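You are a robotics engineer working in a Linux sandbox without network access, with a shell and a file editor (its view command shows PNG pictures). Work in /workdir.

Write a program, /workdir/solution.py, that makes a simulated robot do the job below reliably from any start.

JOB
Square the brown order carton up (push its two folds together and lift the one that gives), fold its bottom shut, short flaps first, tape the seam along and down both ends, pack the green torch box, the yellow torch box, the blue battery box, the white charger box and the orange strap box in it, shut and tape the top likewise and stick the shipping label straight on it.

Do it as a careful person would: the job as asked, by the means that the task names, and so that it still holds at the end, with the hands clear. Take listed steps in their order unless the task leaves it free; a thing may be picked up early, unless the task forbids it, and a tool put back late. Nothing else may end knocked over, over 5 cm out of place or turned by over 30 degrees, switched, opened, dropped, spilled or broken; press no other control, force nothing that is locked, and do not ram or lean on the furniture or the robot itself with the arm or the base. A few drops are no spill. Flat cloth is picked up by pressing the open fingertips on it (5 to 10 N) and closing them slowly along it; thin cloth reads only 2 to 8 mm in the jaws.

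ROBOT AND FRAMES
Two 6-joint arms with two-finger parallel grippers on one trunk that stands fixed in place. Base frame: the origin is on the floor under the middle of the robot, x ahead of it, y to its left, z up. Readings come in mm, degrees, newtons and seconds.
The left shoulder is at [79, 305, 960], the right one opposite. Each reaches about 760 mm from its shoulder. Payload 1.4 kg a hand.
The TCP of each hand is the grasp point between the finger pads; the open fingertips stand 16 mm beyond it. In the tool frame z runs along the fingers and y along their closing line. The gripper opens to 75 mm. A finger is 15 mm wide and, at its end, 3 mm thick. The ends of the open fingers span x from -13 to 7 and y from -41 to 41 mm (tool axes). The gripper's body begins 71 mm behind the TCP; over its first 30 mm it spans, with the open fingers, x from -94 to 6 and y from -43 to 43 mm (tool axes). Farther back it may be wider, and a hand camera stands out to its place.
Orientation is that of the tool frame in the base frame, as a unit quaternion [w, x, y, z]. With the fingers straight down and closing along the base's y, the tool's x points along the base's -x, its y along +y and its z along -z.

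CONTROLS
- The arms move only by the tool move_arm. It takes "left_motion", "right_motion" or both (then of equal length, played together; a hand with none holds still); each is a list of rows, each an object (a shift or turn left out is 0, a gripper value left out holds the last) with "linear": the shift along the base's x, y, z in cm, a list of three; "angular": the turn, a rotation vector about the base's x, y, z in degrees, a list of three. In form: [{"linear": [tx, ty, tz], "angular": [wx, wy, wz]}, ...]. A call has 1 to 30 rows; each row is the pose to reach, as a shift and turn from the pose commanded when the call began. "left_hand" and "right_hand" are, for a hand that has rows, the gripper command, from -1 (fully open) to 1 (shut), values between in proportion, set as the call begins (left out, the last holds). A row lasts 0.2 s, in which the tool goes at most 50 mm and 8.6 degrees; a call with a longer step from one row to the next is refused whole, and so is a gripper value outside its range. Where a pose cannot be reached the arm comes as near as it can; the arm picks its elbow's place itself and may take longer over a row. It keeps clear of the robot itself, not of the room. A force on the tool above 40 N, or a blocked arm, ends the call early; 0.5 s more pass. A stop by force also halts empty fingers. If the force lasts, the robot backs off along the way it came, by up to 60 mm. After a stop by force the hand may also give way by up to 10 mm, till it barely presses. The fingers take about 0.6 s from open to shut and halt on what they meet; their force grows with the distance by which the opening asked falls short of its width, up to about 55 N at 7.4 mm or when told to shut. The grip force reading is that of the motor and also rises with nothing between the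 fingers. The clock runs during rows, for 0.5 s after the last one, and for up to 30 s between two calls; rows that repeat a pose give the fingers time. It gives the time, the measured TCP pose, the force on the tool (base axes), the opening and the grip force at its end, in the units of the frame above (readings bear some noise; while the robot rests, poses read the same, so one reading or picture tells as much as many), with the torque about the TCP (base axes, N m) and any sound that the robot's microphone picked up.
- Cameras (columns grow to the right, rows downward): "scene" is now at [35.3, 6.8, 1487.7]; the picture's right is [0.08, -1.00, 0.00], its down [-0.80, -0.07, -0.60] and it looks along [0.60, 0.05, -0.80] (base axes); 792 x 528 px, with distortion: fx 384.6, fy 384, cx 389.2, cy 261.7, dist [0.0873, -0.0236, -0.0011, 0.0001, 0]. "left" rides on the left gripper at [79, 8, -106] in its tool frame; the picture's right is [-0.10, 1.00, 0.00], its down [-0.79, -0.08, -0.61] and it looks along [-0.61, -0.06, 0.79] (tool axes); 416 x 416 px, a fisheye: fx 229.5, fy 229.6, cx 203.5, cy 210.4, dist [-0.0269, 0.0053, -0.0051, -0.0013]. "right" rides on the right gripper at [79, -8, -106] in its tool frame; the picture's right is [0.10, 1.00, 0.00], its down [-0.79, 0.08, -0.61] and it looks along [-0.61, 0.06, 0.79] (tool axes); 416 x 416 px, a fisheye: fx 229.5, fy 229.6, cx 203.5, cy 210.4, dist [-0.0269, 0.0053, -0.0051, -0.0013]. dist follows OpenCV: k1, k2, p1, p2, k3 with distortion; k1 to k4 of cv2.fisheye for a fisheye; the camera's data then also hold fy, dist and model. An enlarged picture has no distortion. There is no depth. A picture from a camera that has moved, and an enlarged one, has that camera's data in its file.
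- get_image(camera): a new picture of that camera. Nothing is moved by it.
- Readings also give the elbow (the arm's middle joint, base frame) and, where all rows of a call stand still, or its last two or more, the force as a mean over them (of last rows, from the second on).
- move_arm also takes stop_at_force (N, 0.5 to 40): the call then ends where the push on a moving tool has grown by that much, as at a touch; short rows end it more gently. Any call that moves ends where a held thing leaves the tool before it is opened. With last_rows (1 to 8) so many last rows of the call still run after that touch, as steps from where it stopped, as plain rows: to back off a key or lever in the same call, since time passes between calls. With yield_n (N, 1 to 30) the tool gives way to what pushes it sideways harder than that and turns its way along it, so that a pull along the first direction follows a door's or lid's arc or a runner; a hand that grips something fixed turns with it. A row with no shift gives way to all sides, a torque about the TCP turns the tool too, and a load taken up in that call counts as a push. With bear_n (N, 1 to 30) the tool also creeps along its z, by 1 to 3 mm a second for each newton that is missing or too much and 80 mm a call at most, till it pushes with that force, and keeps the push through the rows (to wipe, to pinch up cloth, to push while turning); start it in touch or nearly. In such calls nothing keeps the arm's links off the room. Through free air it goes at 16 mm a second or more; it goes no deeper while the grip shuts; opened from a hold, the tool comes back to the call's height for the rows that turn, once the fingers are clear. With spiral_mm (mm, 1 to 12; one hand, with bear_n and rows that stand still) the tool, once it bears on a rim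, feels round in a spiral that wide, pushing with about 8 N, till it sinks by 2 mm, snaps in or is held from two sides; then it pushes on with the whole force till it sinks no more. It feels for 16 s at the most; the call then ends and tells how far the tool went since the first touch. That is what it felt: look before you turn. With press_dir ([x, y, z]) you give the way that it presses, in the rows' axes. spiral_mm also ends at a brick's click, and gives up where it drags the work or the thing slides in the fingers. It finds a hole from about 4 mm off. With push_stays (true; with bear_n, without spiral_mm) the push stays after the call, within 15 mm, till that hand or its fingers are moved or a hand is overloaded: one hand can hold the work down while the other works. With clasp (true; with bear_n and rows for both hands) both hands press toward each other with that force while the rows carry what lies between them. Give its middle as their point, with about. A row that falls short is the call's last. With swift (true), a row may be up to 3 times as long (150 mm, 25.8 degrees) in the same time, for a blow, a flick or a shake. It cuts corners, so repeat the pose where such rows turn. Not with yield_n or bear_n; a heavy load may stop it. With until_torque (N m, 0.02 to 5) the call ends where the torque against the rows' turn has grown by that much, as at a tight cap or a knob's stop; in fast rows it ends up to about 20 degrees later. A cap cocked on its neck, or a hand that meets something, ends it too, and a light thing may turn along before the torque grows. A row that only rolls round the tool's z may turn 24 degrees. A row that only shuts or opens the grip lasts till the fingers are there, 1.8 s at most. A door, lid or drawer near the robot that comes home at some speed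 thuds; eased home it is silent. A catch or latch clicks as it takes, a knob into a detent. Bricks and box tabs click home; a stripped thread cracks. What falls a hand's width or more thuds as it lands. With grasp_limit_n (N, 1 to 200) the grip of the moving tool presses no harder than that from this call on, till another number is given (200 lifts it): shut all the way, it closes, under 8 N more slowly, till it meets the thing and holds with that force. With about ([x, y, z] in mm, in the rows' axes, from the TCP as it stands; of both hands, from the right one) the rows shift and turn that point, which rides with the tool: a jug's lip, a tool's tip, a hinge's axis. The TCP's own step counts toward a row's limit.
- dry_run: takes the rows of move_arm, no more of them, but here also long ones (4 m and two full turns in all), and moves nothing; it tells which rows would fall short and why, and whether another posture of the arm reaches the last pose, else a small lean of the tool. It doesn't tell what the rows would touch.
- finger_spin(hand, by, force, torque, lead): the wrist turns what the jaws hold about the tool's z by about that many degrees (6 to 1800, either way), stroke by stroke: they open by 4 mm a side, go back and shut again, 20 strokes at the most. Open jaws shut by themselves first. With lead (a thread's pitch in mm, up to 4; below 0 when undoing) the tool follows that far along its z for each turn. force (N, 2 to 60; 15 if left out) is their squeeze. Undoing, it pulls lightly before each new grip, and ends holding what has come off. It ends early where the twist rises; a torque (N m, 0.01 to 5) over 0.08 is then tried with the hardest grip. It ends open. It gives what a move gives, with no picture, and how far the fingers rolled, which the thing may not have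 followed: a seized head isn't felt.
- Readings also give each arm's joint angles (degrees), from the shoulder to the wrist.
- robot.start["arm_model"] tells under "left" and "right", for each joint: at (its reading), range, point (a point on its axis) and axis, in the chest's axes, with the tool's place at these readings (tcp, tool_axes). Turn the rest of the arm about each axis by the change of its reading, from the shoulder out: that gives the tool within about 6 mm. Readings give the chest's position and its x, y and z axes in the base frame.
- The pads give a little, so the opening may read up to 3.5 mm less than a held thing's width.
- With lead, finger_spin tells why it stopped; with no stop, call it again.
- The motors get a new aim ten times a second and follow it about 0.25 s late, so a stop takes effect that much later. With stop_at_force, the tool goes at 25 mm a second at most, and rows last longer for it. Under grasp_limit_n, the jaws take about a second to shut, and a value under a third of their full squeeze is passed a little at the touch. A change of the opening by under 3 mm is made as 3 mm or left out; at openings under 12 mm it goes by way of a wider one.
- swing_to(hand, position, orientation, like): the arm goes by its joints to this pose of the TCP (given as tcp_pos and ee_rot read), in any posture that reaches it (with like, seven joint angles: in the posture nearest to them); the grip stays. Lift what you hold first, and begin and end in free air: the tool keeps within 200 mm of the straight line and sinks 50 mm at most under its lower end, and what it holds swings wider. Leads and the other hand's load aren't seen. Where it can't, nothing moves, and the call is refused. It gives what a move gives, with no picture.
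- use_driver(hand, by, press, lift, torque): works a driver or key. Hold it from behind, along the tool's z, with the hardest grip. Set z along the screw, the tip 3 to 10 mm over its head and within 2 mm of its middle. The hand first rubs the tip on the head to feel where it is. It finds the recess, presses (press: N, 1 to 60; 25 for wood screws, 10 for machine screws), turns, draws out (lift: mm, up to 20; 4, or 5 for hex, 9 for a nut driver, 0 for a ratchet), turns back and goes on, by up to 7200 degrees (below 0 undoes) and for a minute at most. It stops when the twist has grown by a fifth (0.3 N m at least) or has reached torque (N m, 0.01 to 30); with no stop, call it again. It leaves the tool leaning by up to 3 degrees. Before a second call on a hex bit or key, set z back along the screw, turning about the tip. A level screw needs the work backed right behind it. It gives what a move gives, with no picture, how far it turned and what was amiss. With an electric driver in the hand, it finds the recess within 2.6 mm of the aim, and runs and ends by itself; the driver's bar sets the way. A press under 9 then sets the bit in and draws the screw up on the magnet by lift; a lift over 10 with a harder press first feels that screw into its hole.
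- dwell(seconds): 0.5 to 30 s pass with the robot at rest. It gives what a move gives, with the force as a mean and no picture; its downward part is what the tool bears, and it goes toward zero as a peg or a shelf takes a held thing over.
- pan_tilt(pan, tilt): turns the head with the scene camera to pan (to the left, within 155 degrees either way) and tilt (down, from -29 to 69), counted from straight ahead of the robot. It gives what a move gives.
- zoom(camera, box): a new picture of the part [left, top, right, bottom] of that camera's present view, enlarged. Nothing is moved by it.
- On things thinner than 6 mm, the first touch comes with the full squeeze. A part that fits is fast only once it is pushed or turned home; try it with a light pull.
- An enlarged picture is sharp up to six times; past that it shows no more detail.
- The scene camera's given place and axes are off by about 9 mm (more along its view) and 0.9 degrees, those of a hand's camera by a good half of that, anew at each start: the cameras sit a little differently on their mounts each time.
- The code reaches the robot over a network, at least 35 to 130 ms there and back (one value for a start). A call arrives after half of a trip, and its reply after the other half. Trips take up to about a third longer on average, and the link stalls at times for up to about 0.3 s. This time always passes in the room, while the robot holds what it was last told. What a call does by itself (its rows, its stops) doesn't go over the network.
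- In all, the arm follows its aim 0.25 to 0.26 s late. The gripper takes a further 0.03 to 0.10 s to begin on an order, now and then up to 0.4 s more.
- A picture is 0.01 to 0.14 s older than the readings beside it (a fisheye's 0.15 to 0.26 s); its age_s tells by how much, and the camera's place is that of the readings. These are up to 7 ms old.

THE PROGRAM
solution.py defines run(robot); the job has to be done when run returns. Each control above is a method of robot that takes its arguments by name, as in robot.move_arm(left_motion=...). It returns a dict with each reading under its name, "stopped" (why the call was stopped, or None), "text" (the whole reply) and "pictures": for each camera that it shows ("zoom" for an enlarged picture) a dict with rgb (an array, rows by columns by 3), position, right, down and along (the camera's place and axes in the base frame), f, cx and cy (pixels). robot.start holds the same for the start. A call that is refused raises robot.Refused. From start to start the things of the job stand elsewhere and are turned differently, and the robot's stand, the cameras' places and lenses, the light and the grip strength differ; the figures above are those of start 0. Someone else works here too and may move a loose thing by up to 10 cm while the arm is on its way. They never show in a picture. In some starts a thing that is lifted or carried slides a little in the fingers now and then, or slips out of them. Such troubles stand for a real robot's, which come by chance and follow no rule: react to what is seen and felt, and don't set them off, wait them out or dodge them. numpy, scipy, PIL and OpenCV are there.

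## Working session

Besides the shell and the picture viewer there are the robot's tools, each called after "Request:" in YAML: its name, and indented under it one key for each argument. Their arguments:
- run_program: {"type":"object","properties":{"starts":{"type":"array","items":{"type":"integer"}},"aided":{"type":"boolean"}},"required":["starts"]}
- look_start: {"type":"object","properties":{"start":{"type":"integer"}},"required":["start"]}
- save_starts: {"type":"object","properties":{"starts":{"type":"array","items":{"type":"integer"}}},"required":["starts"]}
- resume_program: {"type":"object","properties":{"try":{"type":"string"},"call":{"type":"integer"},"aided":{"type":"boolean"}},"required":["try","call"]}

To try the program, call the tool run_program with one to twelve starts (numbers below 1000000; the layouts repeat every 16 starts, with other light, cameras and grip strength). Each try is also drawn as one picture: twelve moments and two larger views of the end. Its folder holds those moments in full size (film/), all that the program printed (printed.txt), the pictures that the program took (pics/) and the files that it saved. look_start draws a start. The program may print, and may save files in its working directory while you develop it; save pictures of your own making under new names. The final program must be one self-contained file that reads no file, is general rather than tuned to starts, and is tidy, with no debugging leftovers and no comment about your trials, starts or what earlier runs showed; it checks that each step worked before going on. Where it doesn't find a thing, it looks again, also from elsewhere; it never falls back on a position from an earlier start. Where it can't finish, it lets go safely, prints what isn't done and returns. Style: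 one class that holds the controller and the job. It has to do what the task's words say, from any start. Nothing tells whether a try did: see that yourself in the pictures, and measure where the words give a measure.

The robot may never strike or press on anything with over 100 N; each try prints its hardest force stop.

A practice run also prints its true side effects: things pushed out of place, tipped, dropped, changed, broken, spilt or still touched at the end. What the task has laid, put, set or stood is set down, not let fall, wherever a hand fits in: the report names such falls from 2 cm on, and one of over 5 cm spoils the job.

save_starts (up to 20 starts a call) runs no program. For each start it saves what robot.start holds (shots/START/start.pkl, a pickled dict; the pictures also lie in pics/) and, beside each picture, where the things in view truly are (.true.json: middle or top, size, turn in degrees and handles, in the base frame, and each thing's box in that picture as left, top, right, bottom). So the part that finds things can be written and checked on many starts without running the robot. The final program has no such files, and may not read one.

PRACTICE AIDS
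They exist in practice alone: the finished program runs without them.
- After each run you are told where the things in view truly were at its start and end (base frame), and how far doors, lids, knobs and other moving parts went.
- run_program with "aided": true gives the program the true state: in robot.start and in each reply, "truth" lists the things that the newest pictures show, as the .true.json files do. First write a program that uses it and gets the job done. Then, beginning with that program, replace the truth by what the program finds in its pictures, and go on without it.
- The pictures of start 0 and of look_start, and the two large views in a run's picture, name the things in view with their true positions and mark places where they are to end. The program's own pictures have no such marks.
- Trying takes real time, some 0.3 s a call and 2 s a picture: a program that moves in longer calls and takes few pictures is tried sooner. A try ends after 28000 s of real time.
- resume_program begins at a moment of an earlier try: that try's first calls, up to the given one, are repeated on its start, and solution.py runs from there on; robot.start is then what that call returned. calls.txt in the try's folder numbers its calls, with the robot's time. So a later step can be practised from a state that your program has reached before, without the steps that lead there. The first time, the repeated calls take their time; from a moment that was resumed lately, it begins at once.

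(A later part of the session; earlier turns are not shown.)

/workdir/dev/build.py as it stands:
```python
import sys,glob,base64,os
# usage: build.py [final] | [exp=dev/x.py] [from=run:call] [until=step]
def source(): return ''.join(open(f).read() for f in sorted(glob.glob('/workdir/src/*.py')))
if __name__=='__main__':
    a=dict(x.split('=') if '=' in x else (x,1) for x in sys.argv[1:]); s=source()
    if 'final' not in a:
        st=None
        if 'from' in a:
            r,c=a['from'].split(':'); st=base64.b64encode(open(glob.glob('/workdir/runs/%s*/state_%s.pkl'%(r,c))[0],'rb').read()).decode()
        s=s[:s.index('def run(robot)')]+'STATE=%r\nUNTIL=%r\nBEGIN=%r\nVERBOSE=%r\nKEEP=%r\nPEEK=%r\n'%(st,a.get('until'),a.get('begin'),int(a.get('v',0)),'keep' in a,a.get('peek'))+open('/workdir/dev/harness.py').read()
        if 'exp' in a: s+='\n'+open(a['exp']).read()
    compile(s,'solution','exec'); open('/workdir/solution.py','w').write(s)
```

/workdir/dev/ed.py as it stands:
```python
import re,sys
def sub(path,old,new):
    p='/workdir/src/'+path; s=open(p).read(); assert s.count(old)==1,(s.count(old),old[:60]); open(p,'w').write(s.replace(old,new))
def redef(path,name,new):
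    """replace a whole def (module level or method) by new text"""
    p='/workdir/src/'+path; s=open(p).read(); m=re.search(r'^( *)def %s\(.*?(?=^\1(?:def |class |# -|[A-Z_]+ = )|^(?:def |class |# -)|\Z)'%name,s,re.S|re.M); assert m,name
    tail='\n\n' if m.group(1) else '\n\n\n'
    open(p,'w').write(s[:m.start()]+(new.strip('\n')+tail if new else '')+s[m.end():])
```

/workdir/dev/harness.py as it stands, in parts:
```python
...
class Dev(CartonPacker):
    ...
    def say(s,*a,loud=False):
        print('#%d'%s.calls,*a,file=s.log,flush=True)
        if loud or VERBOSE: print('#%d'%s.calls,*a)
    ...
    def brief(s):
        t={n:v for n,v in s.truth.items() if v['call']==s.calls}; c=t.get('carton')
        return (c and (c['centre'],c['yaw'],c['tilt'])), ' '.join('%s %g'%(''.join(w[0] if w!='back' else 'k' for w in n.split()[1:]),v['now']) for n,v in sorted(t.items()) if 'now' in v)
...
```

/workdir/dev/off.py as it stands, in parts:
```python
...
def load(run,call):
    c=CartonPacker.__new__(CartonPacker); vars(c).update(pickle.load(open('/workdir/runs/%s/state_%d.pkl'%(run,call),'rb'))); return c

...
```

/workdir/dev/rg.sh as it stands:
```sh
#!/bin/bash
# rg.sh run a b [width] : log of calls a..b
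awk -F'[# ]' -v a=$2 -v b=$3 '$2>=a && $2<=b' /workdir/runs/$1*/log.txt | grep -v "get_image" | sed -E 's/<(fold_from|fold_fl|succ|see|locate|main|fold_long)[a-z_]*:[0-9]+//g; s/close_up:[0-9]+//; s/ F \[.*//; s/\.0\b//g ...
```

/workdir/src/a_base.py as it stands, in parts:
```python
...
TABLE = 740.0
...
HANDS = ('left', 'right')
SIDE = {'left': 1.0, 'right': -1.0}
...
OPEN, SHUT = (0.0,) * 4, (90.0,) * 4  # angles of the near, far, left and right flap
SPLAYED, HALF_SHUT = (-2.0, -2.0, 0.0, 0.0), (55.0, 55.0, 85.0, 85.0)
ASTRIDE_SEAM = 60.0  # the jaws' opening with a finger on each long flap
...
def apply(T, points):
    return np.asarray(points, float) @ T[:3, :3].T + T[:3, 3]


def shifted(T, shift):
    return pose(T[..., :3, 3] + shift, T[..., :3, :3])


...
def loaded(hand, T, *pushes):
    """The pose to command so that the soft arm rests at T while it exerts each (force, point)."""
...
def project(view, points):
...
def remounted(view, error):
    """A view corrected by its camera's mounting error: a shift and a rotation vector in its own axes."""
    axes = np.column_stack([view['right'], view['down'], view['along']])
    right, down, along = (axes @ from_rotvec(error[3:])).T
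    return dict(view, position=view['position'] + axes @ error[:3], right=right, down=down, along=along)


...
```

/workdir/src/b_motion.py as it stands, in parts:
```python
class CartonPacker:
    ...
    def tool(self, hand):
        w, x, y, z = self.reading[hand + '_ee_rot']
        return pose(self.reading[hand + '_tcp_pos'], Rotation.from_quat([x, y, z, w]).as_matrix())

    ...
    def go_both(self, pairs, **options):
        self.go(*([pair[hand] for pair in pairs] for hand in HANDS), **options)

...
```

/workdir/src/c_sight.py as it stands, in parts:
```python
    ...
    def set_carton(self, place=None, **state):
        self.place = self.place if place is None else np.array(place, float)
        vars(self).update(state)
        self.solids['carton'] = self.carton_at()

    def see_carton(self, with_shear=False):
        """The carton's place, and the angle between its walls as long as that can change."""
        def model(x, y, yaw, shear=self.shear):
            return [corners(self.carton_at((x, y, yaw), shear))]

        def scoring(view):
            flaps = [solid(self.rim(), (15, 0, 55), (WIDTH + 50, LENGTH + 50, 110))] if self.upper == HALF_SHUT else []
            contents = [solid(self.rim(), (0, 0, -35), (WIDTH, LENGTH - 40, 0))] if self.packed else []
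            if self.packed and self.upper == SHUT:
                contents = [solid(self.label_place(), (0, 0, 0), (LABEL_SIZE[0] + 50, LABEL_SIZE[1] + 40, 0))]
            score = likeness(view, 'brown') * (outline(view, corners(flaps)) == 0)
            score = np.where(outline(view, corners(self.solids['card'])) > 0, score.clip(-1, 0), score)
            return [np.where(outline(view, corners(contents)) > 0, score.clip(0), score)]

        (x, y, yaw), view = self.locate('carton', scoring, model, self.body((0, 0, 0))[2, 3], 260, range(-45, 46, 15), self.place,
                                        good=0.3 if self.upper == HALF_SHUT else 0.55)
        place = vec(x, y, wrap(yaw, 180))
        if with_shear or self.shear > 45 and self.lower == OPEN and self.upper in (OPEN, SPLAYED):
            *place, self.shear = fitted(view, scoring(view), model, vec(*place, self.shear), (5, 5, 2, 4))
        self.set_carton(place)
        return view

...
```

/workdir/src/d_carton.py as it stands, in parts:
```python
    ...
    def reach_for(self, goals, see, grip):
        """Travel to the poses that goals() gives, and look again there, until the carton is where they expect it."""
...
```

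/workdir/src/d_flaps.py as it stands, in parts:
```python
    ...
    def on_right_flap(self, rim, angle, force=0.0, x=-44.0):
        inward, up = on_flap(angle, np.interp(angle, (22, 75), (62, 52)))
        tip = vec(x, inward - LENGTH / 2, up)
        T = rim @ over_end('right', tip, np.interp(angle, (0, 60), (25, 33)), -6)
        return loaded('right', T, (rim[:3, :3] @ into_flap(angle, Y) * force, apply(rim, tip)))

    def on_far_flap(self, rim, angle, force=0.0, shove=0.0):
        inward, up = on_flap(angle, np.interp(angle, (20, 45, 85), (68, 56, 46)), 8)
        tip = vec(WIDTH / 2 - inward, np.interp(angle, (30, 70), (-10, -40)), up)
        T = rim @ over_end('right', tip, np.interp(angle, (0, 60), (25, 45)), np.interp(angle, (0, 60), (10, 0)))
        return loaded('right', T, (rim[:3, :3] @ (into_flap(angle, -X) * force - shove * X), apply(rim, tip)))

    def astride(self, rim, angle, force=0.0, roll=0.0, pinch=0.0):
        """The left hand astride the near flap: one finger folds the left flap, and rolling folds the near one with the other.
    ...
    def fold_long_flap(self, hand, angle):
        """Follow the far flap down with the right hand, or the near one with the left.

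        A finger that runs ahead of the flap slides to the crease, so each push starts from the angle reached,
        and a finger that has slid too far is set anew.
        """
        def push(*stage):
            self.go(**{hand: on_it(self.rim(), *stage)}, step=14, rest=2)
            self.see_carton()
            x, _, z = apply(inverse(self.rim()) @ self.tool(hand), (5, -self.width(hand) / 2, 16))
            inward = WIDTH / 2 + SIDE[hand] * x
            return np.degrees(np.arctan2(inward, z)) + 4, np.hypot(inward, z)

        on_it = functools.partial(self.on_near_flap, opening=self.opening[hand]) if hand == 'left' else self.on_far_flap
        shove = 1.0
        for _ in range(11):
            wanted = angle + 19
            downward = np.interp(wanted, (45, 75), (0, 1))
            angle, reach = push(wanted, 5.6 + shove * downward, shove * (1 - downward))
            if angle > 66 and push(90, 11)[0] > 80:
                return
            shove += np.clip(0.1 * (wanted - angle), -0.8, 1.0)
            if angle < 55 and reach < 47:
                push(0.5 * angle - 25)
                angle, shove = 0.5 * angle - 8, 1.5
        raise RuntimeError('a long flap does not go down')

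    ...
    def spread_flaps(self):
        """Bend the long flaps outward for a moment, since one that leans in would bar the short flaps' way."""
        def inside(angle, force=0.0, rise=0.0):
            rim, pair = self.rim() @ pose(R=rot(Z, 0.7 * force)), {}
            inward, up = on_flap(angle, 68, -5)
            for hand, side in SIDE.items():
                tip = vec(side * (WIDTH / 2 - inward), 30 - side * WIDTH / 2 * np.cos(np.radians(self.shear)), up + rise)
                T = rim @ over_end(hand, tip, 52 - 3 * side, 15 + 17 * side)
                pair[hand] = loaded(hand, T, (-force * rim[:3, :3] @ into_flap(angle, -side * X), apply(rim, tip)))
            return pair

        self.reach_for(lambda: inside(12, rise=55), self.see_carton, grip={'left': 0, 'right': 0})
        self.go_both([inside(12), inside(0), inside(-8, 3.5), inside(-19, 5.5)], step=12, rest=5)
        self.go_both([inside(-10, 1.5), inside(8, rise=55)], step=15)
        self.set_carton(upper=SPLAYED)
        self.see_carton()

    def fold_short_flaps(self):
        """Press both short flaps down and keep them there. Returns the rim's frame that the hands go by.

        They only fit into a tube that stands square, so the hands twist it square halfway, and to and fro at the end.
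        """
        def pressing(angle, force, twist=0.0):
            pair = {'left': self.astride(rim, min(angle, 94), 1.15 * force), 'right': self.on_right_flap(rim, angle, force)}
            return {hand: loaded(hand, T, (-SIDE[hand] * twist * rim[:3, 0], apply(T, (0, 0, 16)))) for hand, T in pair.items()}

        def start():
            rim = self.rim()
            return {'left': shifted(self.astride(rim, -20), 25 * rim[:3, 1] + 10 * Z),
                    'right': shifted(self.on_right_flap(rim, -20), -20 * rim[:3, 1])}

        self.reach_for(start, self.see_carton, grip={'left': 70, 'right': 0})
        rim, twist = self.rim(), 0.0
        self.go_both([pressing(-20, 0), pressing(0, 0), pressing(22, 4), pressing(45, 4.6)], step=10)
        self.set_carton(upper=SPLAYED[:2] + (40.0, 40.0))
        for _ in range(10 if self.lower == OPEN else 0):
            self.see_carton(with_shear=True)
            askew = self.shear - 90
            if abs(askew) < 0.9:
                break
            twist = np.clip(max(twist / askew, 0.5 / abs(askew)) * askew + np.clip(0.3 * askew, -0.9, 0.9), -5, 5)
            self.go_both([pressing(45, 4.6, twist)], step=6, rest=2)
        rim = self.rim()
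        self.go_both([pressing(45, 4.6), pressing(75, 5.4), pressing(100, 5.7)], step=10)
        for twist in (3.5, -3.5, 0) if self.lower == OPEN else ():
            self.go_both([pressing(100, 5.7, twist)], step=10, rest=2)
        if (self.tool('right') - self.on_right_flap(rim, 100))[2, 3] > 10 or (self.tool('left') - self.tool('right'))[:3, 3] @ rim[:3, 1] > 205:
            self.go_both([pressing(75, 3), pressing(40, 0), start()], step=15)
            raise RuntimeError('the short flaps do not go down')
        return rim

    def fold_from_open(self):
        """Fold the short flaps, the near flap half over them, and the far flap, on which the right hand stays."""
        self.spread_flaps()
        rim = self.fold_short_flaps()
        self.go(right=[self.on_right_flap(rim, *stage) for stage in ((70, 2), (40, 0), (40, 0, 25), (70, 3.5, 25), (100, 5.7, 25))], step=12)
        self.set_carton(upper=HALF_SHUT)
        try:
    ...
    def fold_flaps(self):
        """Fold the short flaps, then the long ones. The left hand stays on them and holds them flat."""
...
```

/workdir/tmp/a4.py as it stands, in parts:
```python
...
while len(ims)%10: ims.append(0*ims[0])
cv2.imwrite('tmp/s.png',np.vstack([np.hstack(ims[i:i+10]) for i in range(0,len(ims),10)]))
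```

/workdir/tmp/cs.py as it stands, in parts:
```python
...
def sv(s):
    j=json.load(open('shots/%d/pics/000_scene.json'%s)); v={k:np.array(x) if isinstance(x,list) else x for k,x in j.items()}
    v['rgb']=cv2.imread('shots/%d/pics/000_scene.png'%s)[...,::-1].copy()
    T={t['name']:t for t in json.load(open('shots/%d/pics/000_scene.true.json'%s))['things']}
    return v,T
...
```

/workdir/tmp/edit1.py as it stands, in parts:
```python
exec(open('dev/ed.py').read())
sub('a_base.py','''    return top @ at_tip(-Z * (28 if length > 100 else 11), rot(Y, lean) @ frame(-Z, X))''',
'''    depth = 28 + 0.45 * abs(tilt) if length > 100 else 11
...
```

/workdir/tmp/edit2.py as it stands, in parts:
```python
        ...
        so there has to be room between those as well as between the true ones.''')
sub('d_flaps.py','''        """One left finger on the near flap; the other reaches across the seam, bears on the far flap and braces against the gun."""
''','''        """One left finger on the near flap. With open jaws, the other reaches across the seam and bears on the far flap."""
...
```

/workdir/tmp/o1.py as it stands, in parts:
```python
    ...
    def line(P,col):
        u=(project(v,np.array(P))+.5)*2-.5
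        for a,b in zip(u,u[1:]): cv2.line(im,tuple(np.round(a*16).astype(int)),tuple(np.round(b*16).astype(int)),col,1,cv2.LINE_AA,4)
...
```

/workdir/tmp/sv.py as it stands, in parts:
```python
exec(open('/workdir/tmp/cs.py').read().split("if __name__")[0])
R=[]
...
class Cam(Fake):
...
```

```bash
cd /workdir; cat > tmp/e.py <<'E'
exec(open('/workdir/dev/ed.py').read())
sub('d_flaps.py',"np.interp(angle, (20, 45, 85), (68, 56, 46)), 8)","np.interp(angle, (20, 45, 85), (68, 58, 51)), 8)")
sub('d_flaps.py',"""        for _ in range(11):
            wanted = angle + 19
            downward = np.interp(wanted, (45, 75), (0, 1))
            angle, reach = push(wanted, 5.6 + shove * downward, shove * (1 - downward))
            if angle > 66 and push(90, 11)[0] > 80:
                return
            shove += np.clip(0.1 * (wanted - angle), -0.8, 1.0)
            if angle < 55 and reach < 47:
""","""        for _ in range(14):
            wanted = min(angle + 19, 90)
            downward = np.interp(wanted, (45, 75), (0, 1))
            angle, reach = push(wanted, 5.6 + shove * downward, shove * (1 - downward))
            shove += np.clip(0.1 * (wanted - angle), -0.8, 1.0)
            if angle > 66 and reach > 41:
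                angle, reach = push(90, 11)
                if angle > 82 and reach > 39:
                    return
            if reach < np.interp(angle, (55, 66), (47, 41)):
""")
redef('d_flaps.py','fold_short_flaps','''    def fold_short_flaps(self):
        """Press both short flaps down and keep them there. Returns the rim's frame that the hands go by.

        They only fit into a tube that stands square, and it shears easily. So the right finger is set off from the left one
        to shear it the right way, both keep it firmly on the table, and they twist it square halfway and to and fro at the end.
        """
        def pressing(angle, force, twist=0.0, weight=0.0):
            pair = {'left': self.astride(rim, min(angle, 94), 1.15 * force), 'right': self.on_right_flap(rim, angle, force, offset)}
            return {hand: loaded(hand, T, (-SIDE[hand] * twist * rim[:3, 0] - weight * Z, apply(T, (0, 0, 16)))) for hand, T in pair.items()}

        def start():
            rim = self.rim()
            return {'left': shifted(self.astride(rim, -20), 25 * rim[:3, 1] + 10 * Z),
                    'right': shifted(self.on_right_flap(rim, -20), -20 * rim[:3, 1])}

        def squared():
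            twist = 0.0
            for _ in range(10):
                self.see_carton()
                askew = self.shear - 90
                if not 0.9 < abs(askew) < 9:
                    break
                twist = np.clip(max(twist / askew, 0.5 / abs(askew)) * askew + np.clip(0.3 * askew, -0.9, 0.9), -5, 5)
                self.go_both([pressing(45, 4.6, twist)], step=6, rest=2)
            return abs(askew) < 3

        self.reach_for(start, self.see_carton, grip={'left': 70, 'right': 0})
        rim, tube = self.rim(), self.lower == OPEN
        offset = np.clip(-50 - 1.5 * (self.shear - 90), -57, -42)
        self.go_both([pressing(-20, 0), pressing(0, 0)], step=10, rest=0)
        self.go_both([pressing(10, 2), pressing(22, 4, weight=1.5 * tube), pressing(45, 4.6)], step=6)
        self.set_carton(upper=BENT)
        if not tube or squared():
            rim = self.rim()
            self.go_both([pressing(45, 4.6), pressing(75, 5.4), pressing(100, 5.7)], step=10)
            for twist in (3.5, -3.5, 0) if tube else ():
                self.go_both([pressing(100, 5.7, twist)], step=10, rest=2)
            down = pressing(100, 0)
            if all((self.tool(hand) - down[hand])[2, 3] < 12 for hand in HANDS) and (self.tool('left') - self.tool('right'))[:3, 3] @ rim[:3, 1] < 205:
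                return rim
            self.go_both([pressing(75, 3)], step=15, rest=0)
        self.go_both([pressing(40, 2), pressing(10, 0), start()], step=12)
        self.set_carton(shear=90.0)
        raise RuntimeError('the short flaps do not go down')
''')
sub('a_base.py',"SPLAYED, HALF_SHUT = (-2.0, -2.0, 0.0, 0.0), (55.0, 55.0, 85.0, 85.0)","SPLAYED, BENT, HALF_SHUT = (-2.0, -2.0, 0.0, 0.0), (-2.0, -2.0, 40.0, 40.0), (55.0, 55.0, 85.0, 85.0)")
sub('d_flaps.py',"        self.set_carton(upper=SPLAYED)\n","        self.set_carton(upper=BENT if self.upper == BENT else SPLAYED)\n")
sub('c_sight.py',"def see_carton(self, with_shear=False):","def see_carton(self):")
sub('c_sight.py',"good=0.3 if self.upper == HALF_SHUT else 0.55)","good=0.3 if self.upper in (BENT, HALF_SHUT) else 0.55)")
sub('c_sight.py',"if with_shear or self.shear > 45 and self.lower == OPEN and self.upper in (OPEN, SPLAYED):","if self.shear > 45 and self.lower == OPEN and self.upper in (OPEN, SPLAYED, BENT):")
E
python3 tmp/e.py; grep -n "with_shear" src/*; cat > tmp/a.py <<'E'
exec(open('/workdir/dev/off.py').read())
for run in sorted(glob.glob('/workdir/runs/138*')):
    L=open(run+'/log.txt').read(); name=os.path.basename(run); o=[]
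    for m in re.finditer(r'#(\d+) fold_from_open:1417',L):
        c=load(name,int(m.group(1))-1); rim=c.rim()
        o.append('%s L %.0f R %.0f gap %.0f'%('B' if c.lower==OPEN else 'T',(c.tool('left')-c.astride(rim,94))[2,3],(c.tool('right')-c.on_right_flap(rim,100))[2,3],(c.tool('left')-c.tool('right'))[:3,3]@rim[:3,1]))
    print(name,o)
E
python3 tmp/a.py
cat > dev/e91.py <<'E'
def main(c):
    c.spread_flaps=lambda:None; c.slide_carton=lambda *a,**k:None
    try: c.fold_flaps()
    finally: c.say(c.brief(),loud=True)
E
python3 dev/build.py exp=dev/e91.py from=138_start49:99
```

```text
src/g_label.py:47:        self.see_carton(with_shear=True)
src/g_label.py:96:        self.see_carton(with_shear=True)
138_start48 ['B L -9 R -11 gap 185', 'T L -5 R -3 gap 184']
138_start49 ['B L 22 R -1 gap 203']
138_start50 ['B L -8 R -11 gap 184', 'T L -3 R -2 gap 182']
138_start51 []
138_start52 ['B L -7 R -8 gap 182', 'T L -5 R -2 gap 183']
138_start53 ['B L -10 R -10 gap 187']
138_start55 ['B L -11 R -10 gap 186', 'T L -6 R -3 gap 186']
138_start56 ['B L -9 R -8 gap 183', 'T L -4 R -1 gap 183']
138_start58 ['B L -8 R -11 gap 184', 'T L -3 R 3 gap 182']
138_start59 ['B L -8 R -11 gap 185', 'T L -5 R -4 gap 184']
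138_start62 ['B L -10 R -10 gap 187', 'T L -5 R -4 gap 184']
138_start63 []
```

```bash
cd /workdir; cat > tmp/e.py <<'E'
exec(open('/workdir/dev/ed.py').read())
sub('c_sight.py',"def see_carton(self):","def see_carton(self, with_shear=False):")
sub('c_sight.py',"if self.shear > 45 and self.lower == OPEN and self.upper in (OPEN, SPLAYED, BENT):","if with_shear or self.shear > 45 and self.lower == OPEN and self.upper in (OPEN, SPLAYED, BENT):")
sub('d_flaps.py',"rim[:3, 1] < 205:","rim[:3, 1] < 200:")
E
python3 tmp/e.py; python3 dev/build.py exp=dev/e91.py from=138_start49:99
```

```text
(no output)
```

Request:
resume_program:
  try: "138_start49"
  call: 99
  aided: true

```text
start 49: the program ran to its end; ended at 245 s after 43 calls; force stops 0; side effects: od carton back bottom is still touched; od carton front bottom is still touched; picture: runs/142_start49/film.png
truly, at the start (base frame, mm): brown order carton middle [391.0, 179.0, 742.0], turned -83.0 degrees; green torch box middle [487.0, 437.0, 776.0], turned 117.0 degrees; brown order carton inside top [349.0, 174.0, 833.0], turned -83.0 degrees; yellow torch box middle [568.0, 477.0, 776.0], turned 117.0 degrees; blue battery box middle [662.0, 467.0, 759.0], turned 117.0 degrees; white charger box middle [616.0, 560.0, 765.0], turned 117.0 degrees; orange strap box middle [702.0, 544.0, 760.0], turned 117.0 degrees; shipping label middle [542.0, -360.0, 823.0], turned -85.0 degrees; brown order carton back bottom flap middle [321.0, -12.0, 752.0], turned to 0.0 degrees (shut 90.0, open 0.0); brown order carton back wall middle [414.0, 1.0, 752.0], turned to 178.0 degrees (shut 90.0, open 0.0); brown order carton front bottom flap middle [298.0, 167.0, 742.0], turned to 0.0 degrees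 (shut 90.0, open 0.0); brown order carton left bottom flap middle [297.0, 202.0, 749.0], turned to 0.0 degrees (shut 90.0, open 0.0); brown order carton left wall middle [387.0, 214.0, 749.0], turned to 2.0 degrees (shut 90.0, open 0.0); brown order carton back top flap middle [507.0, 13.0, 752.0], turned to 0.0 degrees (shut 90.0, open 0.0); brown order carton front top flap middle [484.0, 191.0, 742.0], turned to 0.0 degrees (shut 90.0, open 0.0); red tape gun middle [462.0, -212.0, 777.0], turned 5.0 degrees
truly, at the end (base frame, mm): brown order carton middle [327.0, -10.0, 879.0], turned -87.0 degrees; green torch box middle [487.0, 437.0, 776.0], turned 117.0 degrees; brown order carton inside top [419.0, -5.0, 921.0], turned -87.0 degrees; yellow torch box middle [568.0, 477.0, 776.0], turned 117.0 degrees; blue battery box middle [662.0, 467.0, 759.0], turned 117.0 degrees; white charger box middle [616.0, 560.0, 765.0], turned 117.0 degrees; orange strap box middle [702.0, 544.0, 760.0], turned 117.0 degrees; shipping label middle [542.0, -360.0, 823.0], turned -85.0 degrees; brown order carton left bottom flap middle [415.0, 76.0, 923.0], turned to 90.0 degrees (shut 90.0, open 0.0); brown order carton front bottom flap middle [373.0, -8.0, 927.0], turned to 89.4 degrees (shut 90.0, open 0.0); brown order carton back bottom flap middle [465.0, -2.0, 926.0], turned to 90.3 degrees (shut 90.0, open 0.0); brown order carton left wall middle [412.0, 122.0, 879.0], turned to 90.2 degrees (shut 90.0, open 0.0); brown order carton right bottom flap middle [424.0, -86.0, 923.0], turned to 90.0 degrees (shut 90.0, open 0.0); brown order carton back wall middle [511.0, 1.0, 878.0], turned to 89.8 degrees (shut 90.0, open 0.0); brown order carton right wall middle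 [427.0, -131.0, 879.0], turned to 90.2 degrees (shut 90.0, open 0.0); brown order carton left top flap middle [412.0, 122.0, 789.0], turned to -0.0 degrees (shut 90.0, open 0.0)
truly, parts that move: brown order carton back bottom flap turns from 90 (shut) to 0 (open) degrees: 0 at the start, -3.3 to 90.3 on the way, 90.3 at the end; brown order carton back wall turns from 90 (shut) to 0 (open) degrees: 178 at the start, 88.1 to 178 on the way, 89.8 at the end; brown order carton front bottom flap turns from 90 (shut) to 0 (open) degrees: 0 at the start, -1.5 to 89.4 on the way, 89.4 at the end; brown order carton left bottom flap turns from 90 (shut) to 0 (open) degrees: 0 at the start, 0 to 100.9 on the way, 90 at the end; brown order carton left wall turns from 90 (shut) to 0 (open) degrees: 2 at the start, 2 to 91.9 on the way, 90.2 at the end; brown order carton back top flap turns from 90 (shut) to 0 (open) degrees: 0 at the start, 0 to 11.8 on the way, 7.8 at the end; brown order carton front top flap turns from 90 (shut) to 0 (open) degrees: 0 at the start, 0 to 3.8 on the way, 3.8 at the end; brown order carton right bottom flap turns from 90 (shut) to 0 (open) degrees: 1.4 at the start, 1.4 to 113.6 on the way, 90 at the end
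#140 (([327.0, -10.0, 879.0], -87.0, 90), 'kbf 90.3 kw 89.8 fbf 89.3 lbf 90 ltf -0 lw 90.2 rbf 90 rw 90.2')
#140 END step 4 t=242 cpu=3
```

```bash
cd /workdir; R=$(ls runs | tail -1); bash dev/rg.sh $R 100 200 | grep "zoom" | cut -c1-100; python3 dev/build.py exp=dev/e91.py from=138_start51:101
```

```text
#100 zoom 315 -9 879 -89 90 kbf -3.3 fbf -1.5 lbf 0.4 ltf -0 lw 91.9 rbf 1.4 rtf -0 
#103 zoom 315 -9 879 -89 90 kbf -3.3 fbf -1.5 lbf 0.4 ltf -0 lw 91.9 rbf 1.4 rtf -0 
#106 zoom 315 -6 879 -89 90 kbf -3.3 fbf -1.4 lbf 33.9 lw 91.2 rbf 35.9 rtf -0 
#114 zoom 329 -12 882 -87 91 kbf -3.2 fbf 51.4 lbf 100.8 lw 91.6 rbf 113.3 rtf -0 
#118 zoom 332 -12 885 -87 92 kbf 31.1 fbf 51.8 lbf 100.6 ltf -0 lw 90.9 rbf 88.3 
#120 zoom 332 -12 885 -87 92 kbf 34.7 fbf 51.8 lbf 100.6 ltf -0 lw 90.9 rbf 88.3 
#122 zoom 331 -12 885 -87 92 kbf 45.4 fbf 51.9 lbf 100.6 ltf -0 lw 90.9 rbf 88.3 
#124 zoom 331 -12 885 -87 92 kbf 69.1 fbf 51.9 lbf 100.6 ltf -0 lw 90.9 rbf 88.3 
#126 zoom 332 -12 884 -87 92 kbf 90.3 fbf 51.8 lbf 100.6 ltf -0 lw 90.8 rbf 90 
#128 zoom 332 -12 884 -87 92 kbf 90.3 fbf 51.8 lbf 100.6 ltf -0 lw 90.8 rbf 90 
#129 zoom <fold_far_flap:1364 332 -12 884 -87 92 kbf 90.3 fbf 51.8 lbf 100.6 ltf -0 lw 90.8 rbf 90 
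#133 zoom 334 -10 879 -87 91 kbf 90.3 ktf 11.7 fbf 41.5 lbf 90 lw 90.2 rbf 90 
#135 zoom 335 -10 879 -87 91 kbf 90.3 ktf 11.8 fbf 56.7 lbf 90 lw 90.2 rbf 90 
#137 zoom 335 -10 879 -87 91 kbf 90.3 fbf 81.3 lbf 90 ltf -0 lw 90.2 rbf 90 
#140 zoom 327 -10 879 -87 90 kbf 90.3 fbf 89.3 lbf 90 ltf -0 lw 90.2 rbf 90 
```

Request:
resume_program:
  try: "138_start51"
  call: 101
  aided: true

```text
start 51: the program ran to its end; ended at 216 s after 29 calls; force stops 0; side effects: none; picture: runs/143_start51/film.png
truly, at the start (base frame, mm): green torch box middle [641.0, 411.0, 776.0], turned -104.0 degrees; brown order carton inside top [487.0, 130.0, 833.0], turned -90.0 degrees; yellow torch box middle [554.0, 433.0, 776.0], turned -104.0 degrees; blue battery box middle [489.0, 503.0, 759.0], turned -104.0 degrees; white charger box middle [464.0, 402.0, 765.0], turned -104.0 degrees; orange strap box middle [408.0, 470.0, 760.0], turned -104.0 degrees; shipping label middle [625.0, -410.0, 823.0], turned -90.0 degrees; brown order carton back bottom flap middle [436.0, -50.0, 752.0], turned to 0.0 degrees (shut 90.0, open 0.0); brown order carton right bottom flap middle [440.0, -85.0, 745.0], turned to -0.0 degrees (shut 90.0, open 0.0); brown order carton front bottom flap middle [436.0, 130.0, 742.0], turned to 0.0 degrees (shut 90.0, open 0.0); brown order carton back wall middle [530.0, -50.0, 752.0], turned to 178.0 degrees (shut 90.0, open 0.0); brown order carton left bottom flap middle [439.0, 165.0, 749.0], turned to 0.0 degrees (shut 90.0, open 0.0); brown order carton left wall middle [529.0, 165.0, 749.0], turned to 2.0 degrees (shut 90.0, open 0.0); brown order carton back top flap middle [623.0, -50.0, 752.0], turned to 0.0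 degrees (shut 90.0, open 0.0); red tape gun middle [559.0, -254.0, 777.0], turned 0.0 degrees; order board middle [525.0, 440.0, 744.0], turned -104.0 degrees
truly, at the end (base frame, mm): brown order carton middle [335.0, 15.0, 879.0], turned -83.0 degrees; green torch box middle [641.0, 411.0, 776.0], turned -104.0 degrees; brown order carton inside top [426.0, 27.0, 921.0], turned -83.0 degrees; yellow torch box middle [554.0, 433.0, 776.0], turned -104.0 degrees; blue battery box middle [489.0, 503.0, 759.0], turned -104.0 degrees; white charger box middle [464.0, 402.0, 765.0], turned -104.0 degrees; orange strap box middle [408.0, 470.0, 760.0], turned -104.0 degrees; shipping label middle [625.0, -410.0, 823.0], turned -90.0 degrees; brown order carton right bottom flap middle [443.0, -108.0, 969.0], turned to 5.7 degrees (shut 90.0, open 0.0); brown order carton left bottom flap middle [411.0, 121.0, 965.0], turned to 22.9 degrees (shut 90.0, open 0.0); brown order carton right wall middle [443.0, -113.0, 879.0], turned to 81.2 degrees (shut 90.0, open 0.0); brown order carton left wall middle [412.0, 139.0, 879.0], turned to 81.2 degrees (shut 90.0, open 0.0); brown order carton front bottom flap middle [334.0, 15.0, 973.0], turned to -1.5 degrees (shut 90.0, open 0.0); brown order carton right top flap middle [443.0, -113.0, 789.0], turned to -1.0 degrees (shut 90.0, open 0.0); brown order carton back bottom flap middle [522.0, 12.0, 973.0], turned to -3.7 degrees (shut 90.0, open 0.0); brown order carton left top flap middle [412.0, 138.0, 789.0], turned to 1.4 degrees (shut 90.0, open 0.0)
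truly, parts that move: brown order carton back bottom flap turns from 90 (shut) to 0 (open) degrees: 0 at the start, -16.3 to 0 on the way, -3.7 at the end; brown order carton right bottom flap turns from 90 (shut) to 0 (open) degrees: -0 at the start, -0 to 17.7 on the way, 5.7 at the end; brown order carton front bottom flap turns from 90 (shut) to 0 (open) degrees: 0 at the start, -10.6 to 0 on the way, -1.5 at the end; brown order carton back wall turns from 90 (shut) to 0 (open) degrees: 178 at the start, 45 to 178 on the way, 95.4 at the end; brown order carton left bottom flap turns from 90 (shut) to 0 (open) degrees: 0 at the start, 0 to 43.8 on the way, 22.9 at the end; brown order carton left wall turns from 90 (shut) to 0 (open) degrees: 2 at the start, 2 to 135 on the way, 81.2 at the end; brown order carton back top flap turns from 90 (shut) to 0 (open) degrees: 0 at the start, 0 to 3.1 on the way, 1.2 at the end; brown order carton front top flap turns from 90 (shut) to 0 (open) degrees: 0 at the start, -2.3 to 0.3 on the way, -2.3 at the end
#128 (([335.0, 15.0, 879.0], -83.0, 90), 'kbf -3.7 fbf -1.5 lbf 22.9 ltf 1.4 lw 81.2 rbf 5.7 rtf -1 rw 81.2')
#128 FAILED RuntimeError('the short flaps do not go down') fold_short_flaps:1430<fold_from_open:1435<fold_flaps:1472<main:2211<run:2180
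#128 END step 4 t=213 cpu=4
```

```bash
cd /workdir; R=$(ls runs | tail -1); bash dev/rg.sh $R 100 200 | grep "zoom" | cut -c1-100
```

```text
#102 zoom 322 -3 875 -91 89 kbf -3.7 fbf -1.3 lbf -0 ltf 0 lw 92.7 rbf 0.1 rtf 1.4 
#105 zoom 322 -3 875 -91 89 kbf -3.7 fbf -1.3 lbf -0 ltf 0 lw 92.7 rbf 0.1 rtf 1.4 
#108 zoom 326 19 875 -90 89 kbf -3.7 fbf -2.2 lbf 43.3 lw 84.7 rbf 17.7 rtf -0.5 
#110 zoom 326 20 875 -90 89 kbf -3.7 fbf -2.3 lbf 43.7 lw 84.6 rbf 17.4 rtf -0.5 
#112 zoom 327 22 875 -90 89 kbf -3.7 fbf -2.8 ftf -1.6 lbf 43.8 lw 84.2 rbf 16.1 rtf -1 
#114 zoom 327 24 875 -90 89 kbf -3.7 fbf -3.2 ftf -1.8 lbf 43.6 lw 83.8 rbf 15.3 rtf -1.1 
#116 zoom 327 26 875 -91 89 kbf -3.7 fbf -3.5 ftf -2.1 lbf 43.1 lw 83.4 rbf 14.3 rtf -1.1 
#118 zoom 327 28 875 -91 89 kbf -3.7 fbf -3.5 ftf -2.3 lbf 41.7 lw 83.1 rbf 10.6 rtf -1 
#120 zoom 327 28 875 -91 89 kbf -3.7 fbf -3.5 ftf -2.3 lbf 41.7 lw 83.1 rbf 10.6 rtf -1 
#122 zoom 327 28 875 -91 89 kbf -3.7 fbf -3.5 ftf -2.3 lbf 41.7 lw 83.1 rbf 10.6 rtf -1 
#124 zoom 327 28 875 -91 89 kbf -3.7 fbf -3.5 ftf -2.3 lbf 41.7 lw 83.1 rbf 10.6 rtf -1 
#126 zoom 327 28 875 -91 89 kbf -3.7 fbf -3.5 ftf -2.3 lbf 41.6 lw 83.1 rbf 10.6 rtf -1 
```

```bash
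cd /workdir; cat > tmp/a.py <<'E'
exec(open('/workdir/tmp/sv.py').read().rsplit("if __name__",1)[0])
ims={}
for run in R:
    s=int(run.split('start')[1])%16
    if s in ims: continue
    r=Cam(run,1); v=remounted(r.v,load(run,20).mount)
    xs,ys=np.meshgrid(np.arange(450,130,-2.),np.arange(500,-500,-2.3),indexing='ij')
    m=project(v,np.stack([xs,ys,0*xs+TABLE],-1)).astype(np.float32); im=cv2.remap(v['rgb'][...,::-1].copy(),m,None,1)
    for x in (200,250,300,350): cv2.line(im,(0,(450-x)//2),(25,(450-x)//2),(0,0,255)); cv2.line(im,(210,(450-x)//2),(220,(450-x)//2),(0,0,255)); cv2.putText(im,str(x),(27,(450-x)//2+4),0,.35,(0,0,255))
    cv2.putText(im,'S%d'%s,(380,20),0,.6,(0,255,255),2); ims[s]=im
L=[ims[k] for k in sorted(ims)]; L+=[0*L[0]]*(-len(L)%4)
cv2.imwrite('tmp/s.png',np.vstack([np.hstack(L[i:i+4]) for i in range(0,len(L),4)]))
E
python3 tmp/a.py; sed -n 452,499p src/a_base.py; grep -n "^TRUNK" src/a_base.py
```

```text
def table_grid(step):
    xs, ys = np.meshgrid(np.arange(1000, 200, -step), np.arange(750, -650, -step), indexing='ij')
    return np.stack([xs, ys, np.full(xs.shape, TABLE + 6)], -1)


def sampled(view, image, points):
    """An image's values at points in the room, and which of the points are in view."""
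    pixels = project(view, points).astype(np.float32)
    rays = points - view['position']
    seen = (rays @ view['along'] > 0.5 * np.linalg.norm(rays, axis=-1)) & (pixels > 12).all(-1)
    seen &= (pixels < np.array(image.shape[1::-1]) - 12).all(-1)
    return cv2.remap(image, pixels[..., 0], pixels[..., 1], cv2.INTER_CUBIC, borderMode=cv2.BORDER_REPLICATE), seen


def mounting_error(views):
    """The head camera's mounting error that makes its views of the table agree with one another."""
    step, error = 1.5, np.zeros(6)
    grid, spread = table_grid(step), vec(6, 6, 9, 0.6, 0.6, 0.6)
    tracking = dict(winSize=(19, 19), maxLevel=2)

    def flattened(view):
        image, seen = sampled(view, cv2.cvtColor(view['rgb'], cv2.COLOR_RGB2GRAY).astype(np.float32), grid)
        image = np.log(cv2.GaussianBlur(image, (0, 0), 1.2).clip(0) + 10)
        image = np.clip(128 + 250 * (image - cv2.GaussianBlur(image, (0, 0), 10)), 0, 255).astype(np.uint8)
        return image, cv2.erode(seen.astype(np.uint8), np.ones((21, 21)))

    def residuals(error, matches):
        gaps = [on_plane(remounted(views[i], error), a, TABLE + 6) - on_plane(remounted(views[j], error), b, TABLE + 6)
                for i, j, a, b in matches]
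        return np.concatenate([0.5 * error / spread] + [gap[:, :2].ravel() for gap in gaps])

    for _ in range(2):
        now = [remounted(view, error) for view in views]
        flats, matches = [flattened(view) for view in now], []
        for i, j in itertools.combinations(range(len(views)), 2):
            here = cv2.goodFeaturesToTrack(flats[i][0], 400, 0.02, 8, mask=flats[i][1] & flats[j][1])
            if here is None:
                continue
            there, found, _ = cv2.calcOpticalFlowPyrLK(flats[i][0], flats[j][0], here, None, **tracking)
            back, found_back, _ = cv2.calcOpticalFlowPyrLK(flats[j][0], flats[i][0], there, None, **tracking)
            good = (found & found_back)[:, 0].astype(bool) & (np.linalg.norm(back - here, axis=-1)[:, 0] < 0.4)
            a, b = (grid[0, 0] - step * np.pad(cells[good, 0, ::-1], ((0, 0), (0, 1))) for cells in (here, there))
            matches.append((i, j, project(now[i], a), project(now[j], b)))
        for scale in (2, 0.5):
            error = least_squares(residuals, error, loss='cauchy', f_scale=scale, x_scale=spread, args=(matches,)).x
    return error

203:TRUNK = [solid(pose(), (-110, 0, 900), (280, 400, 1400)), solid(pose(), (0, 0, 435), (330, 560, 870))]
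```

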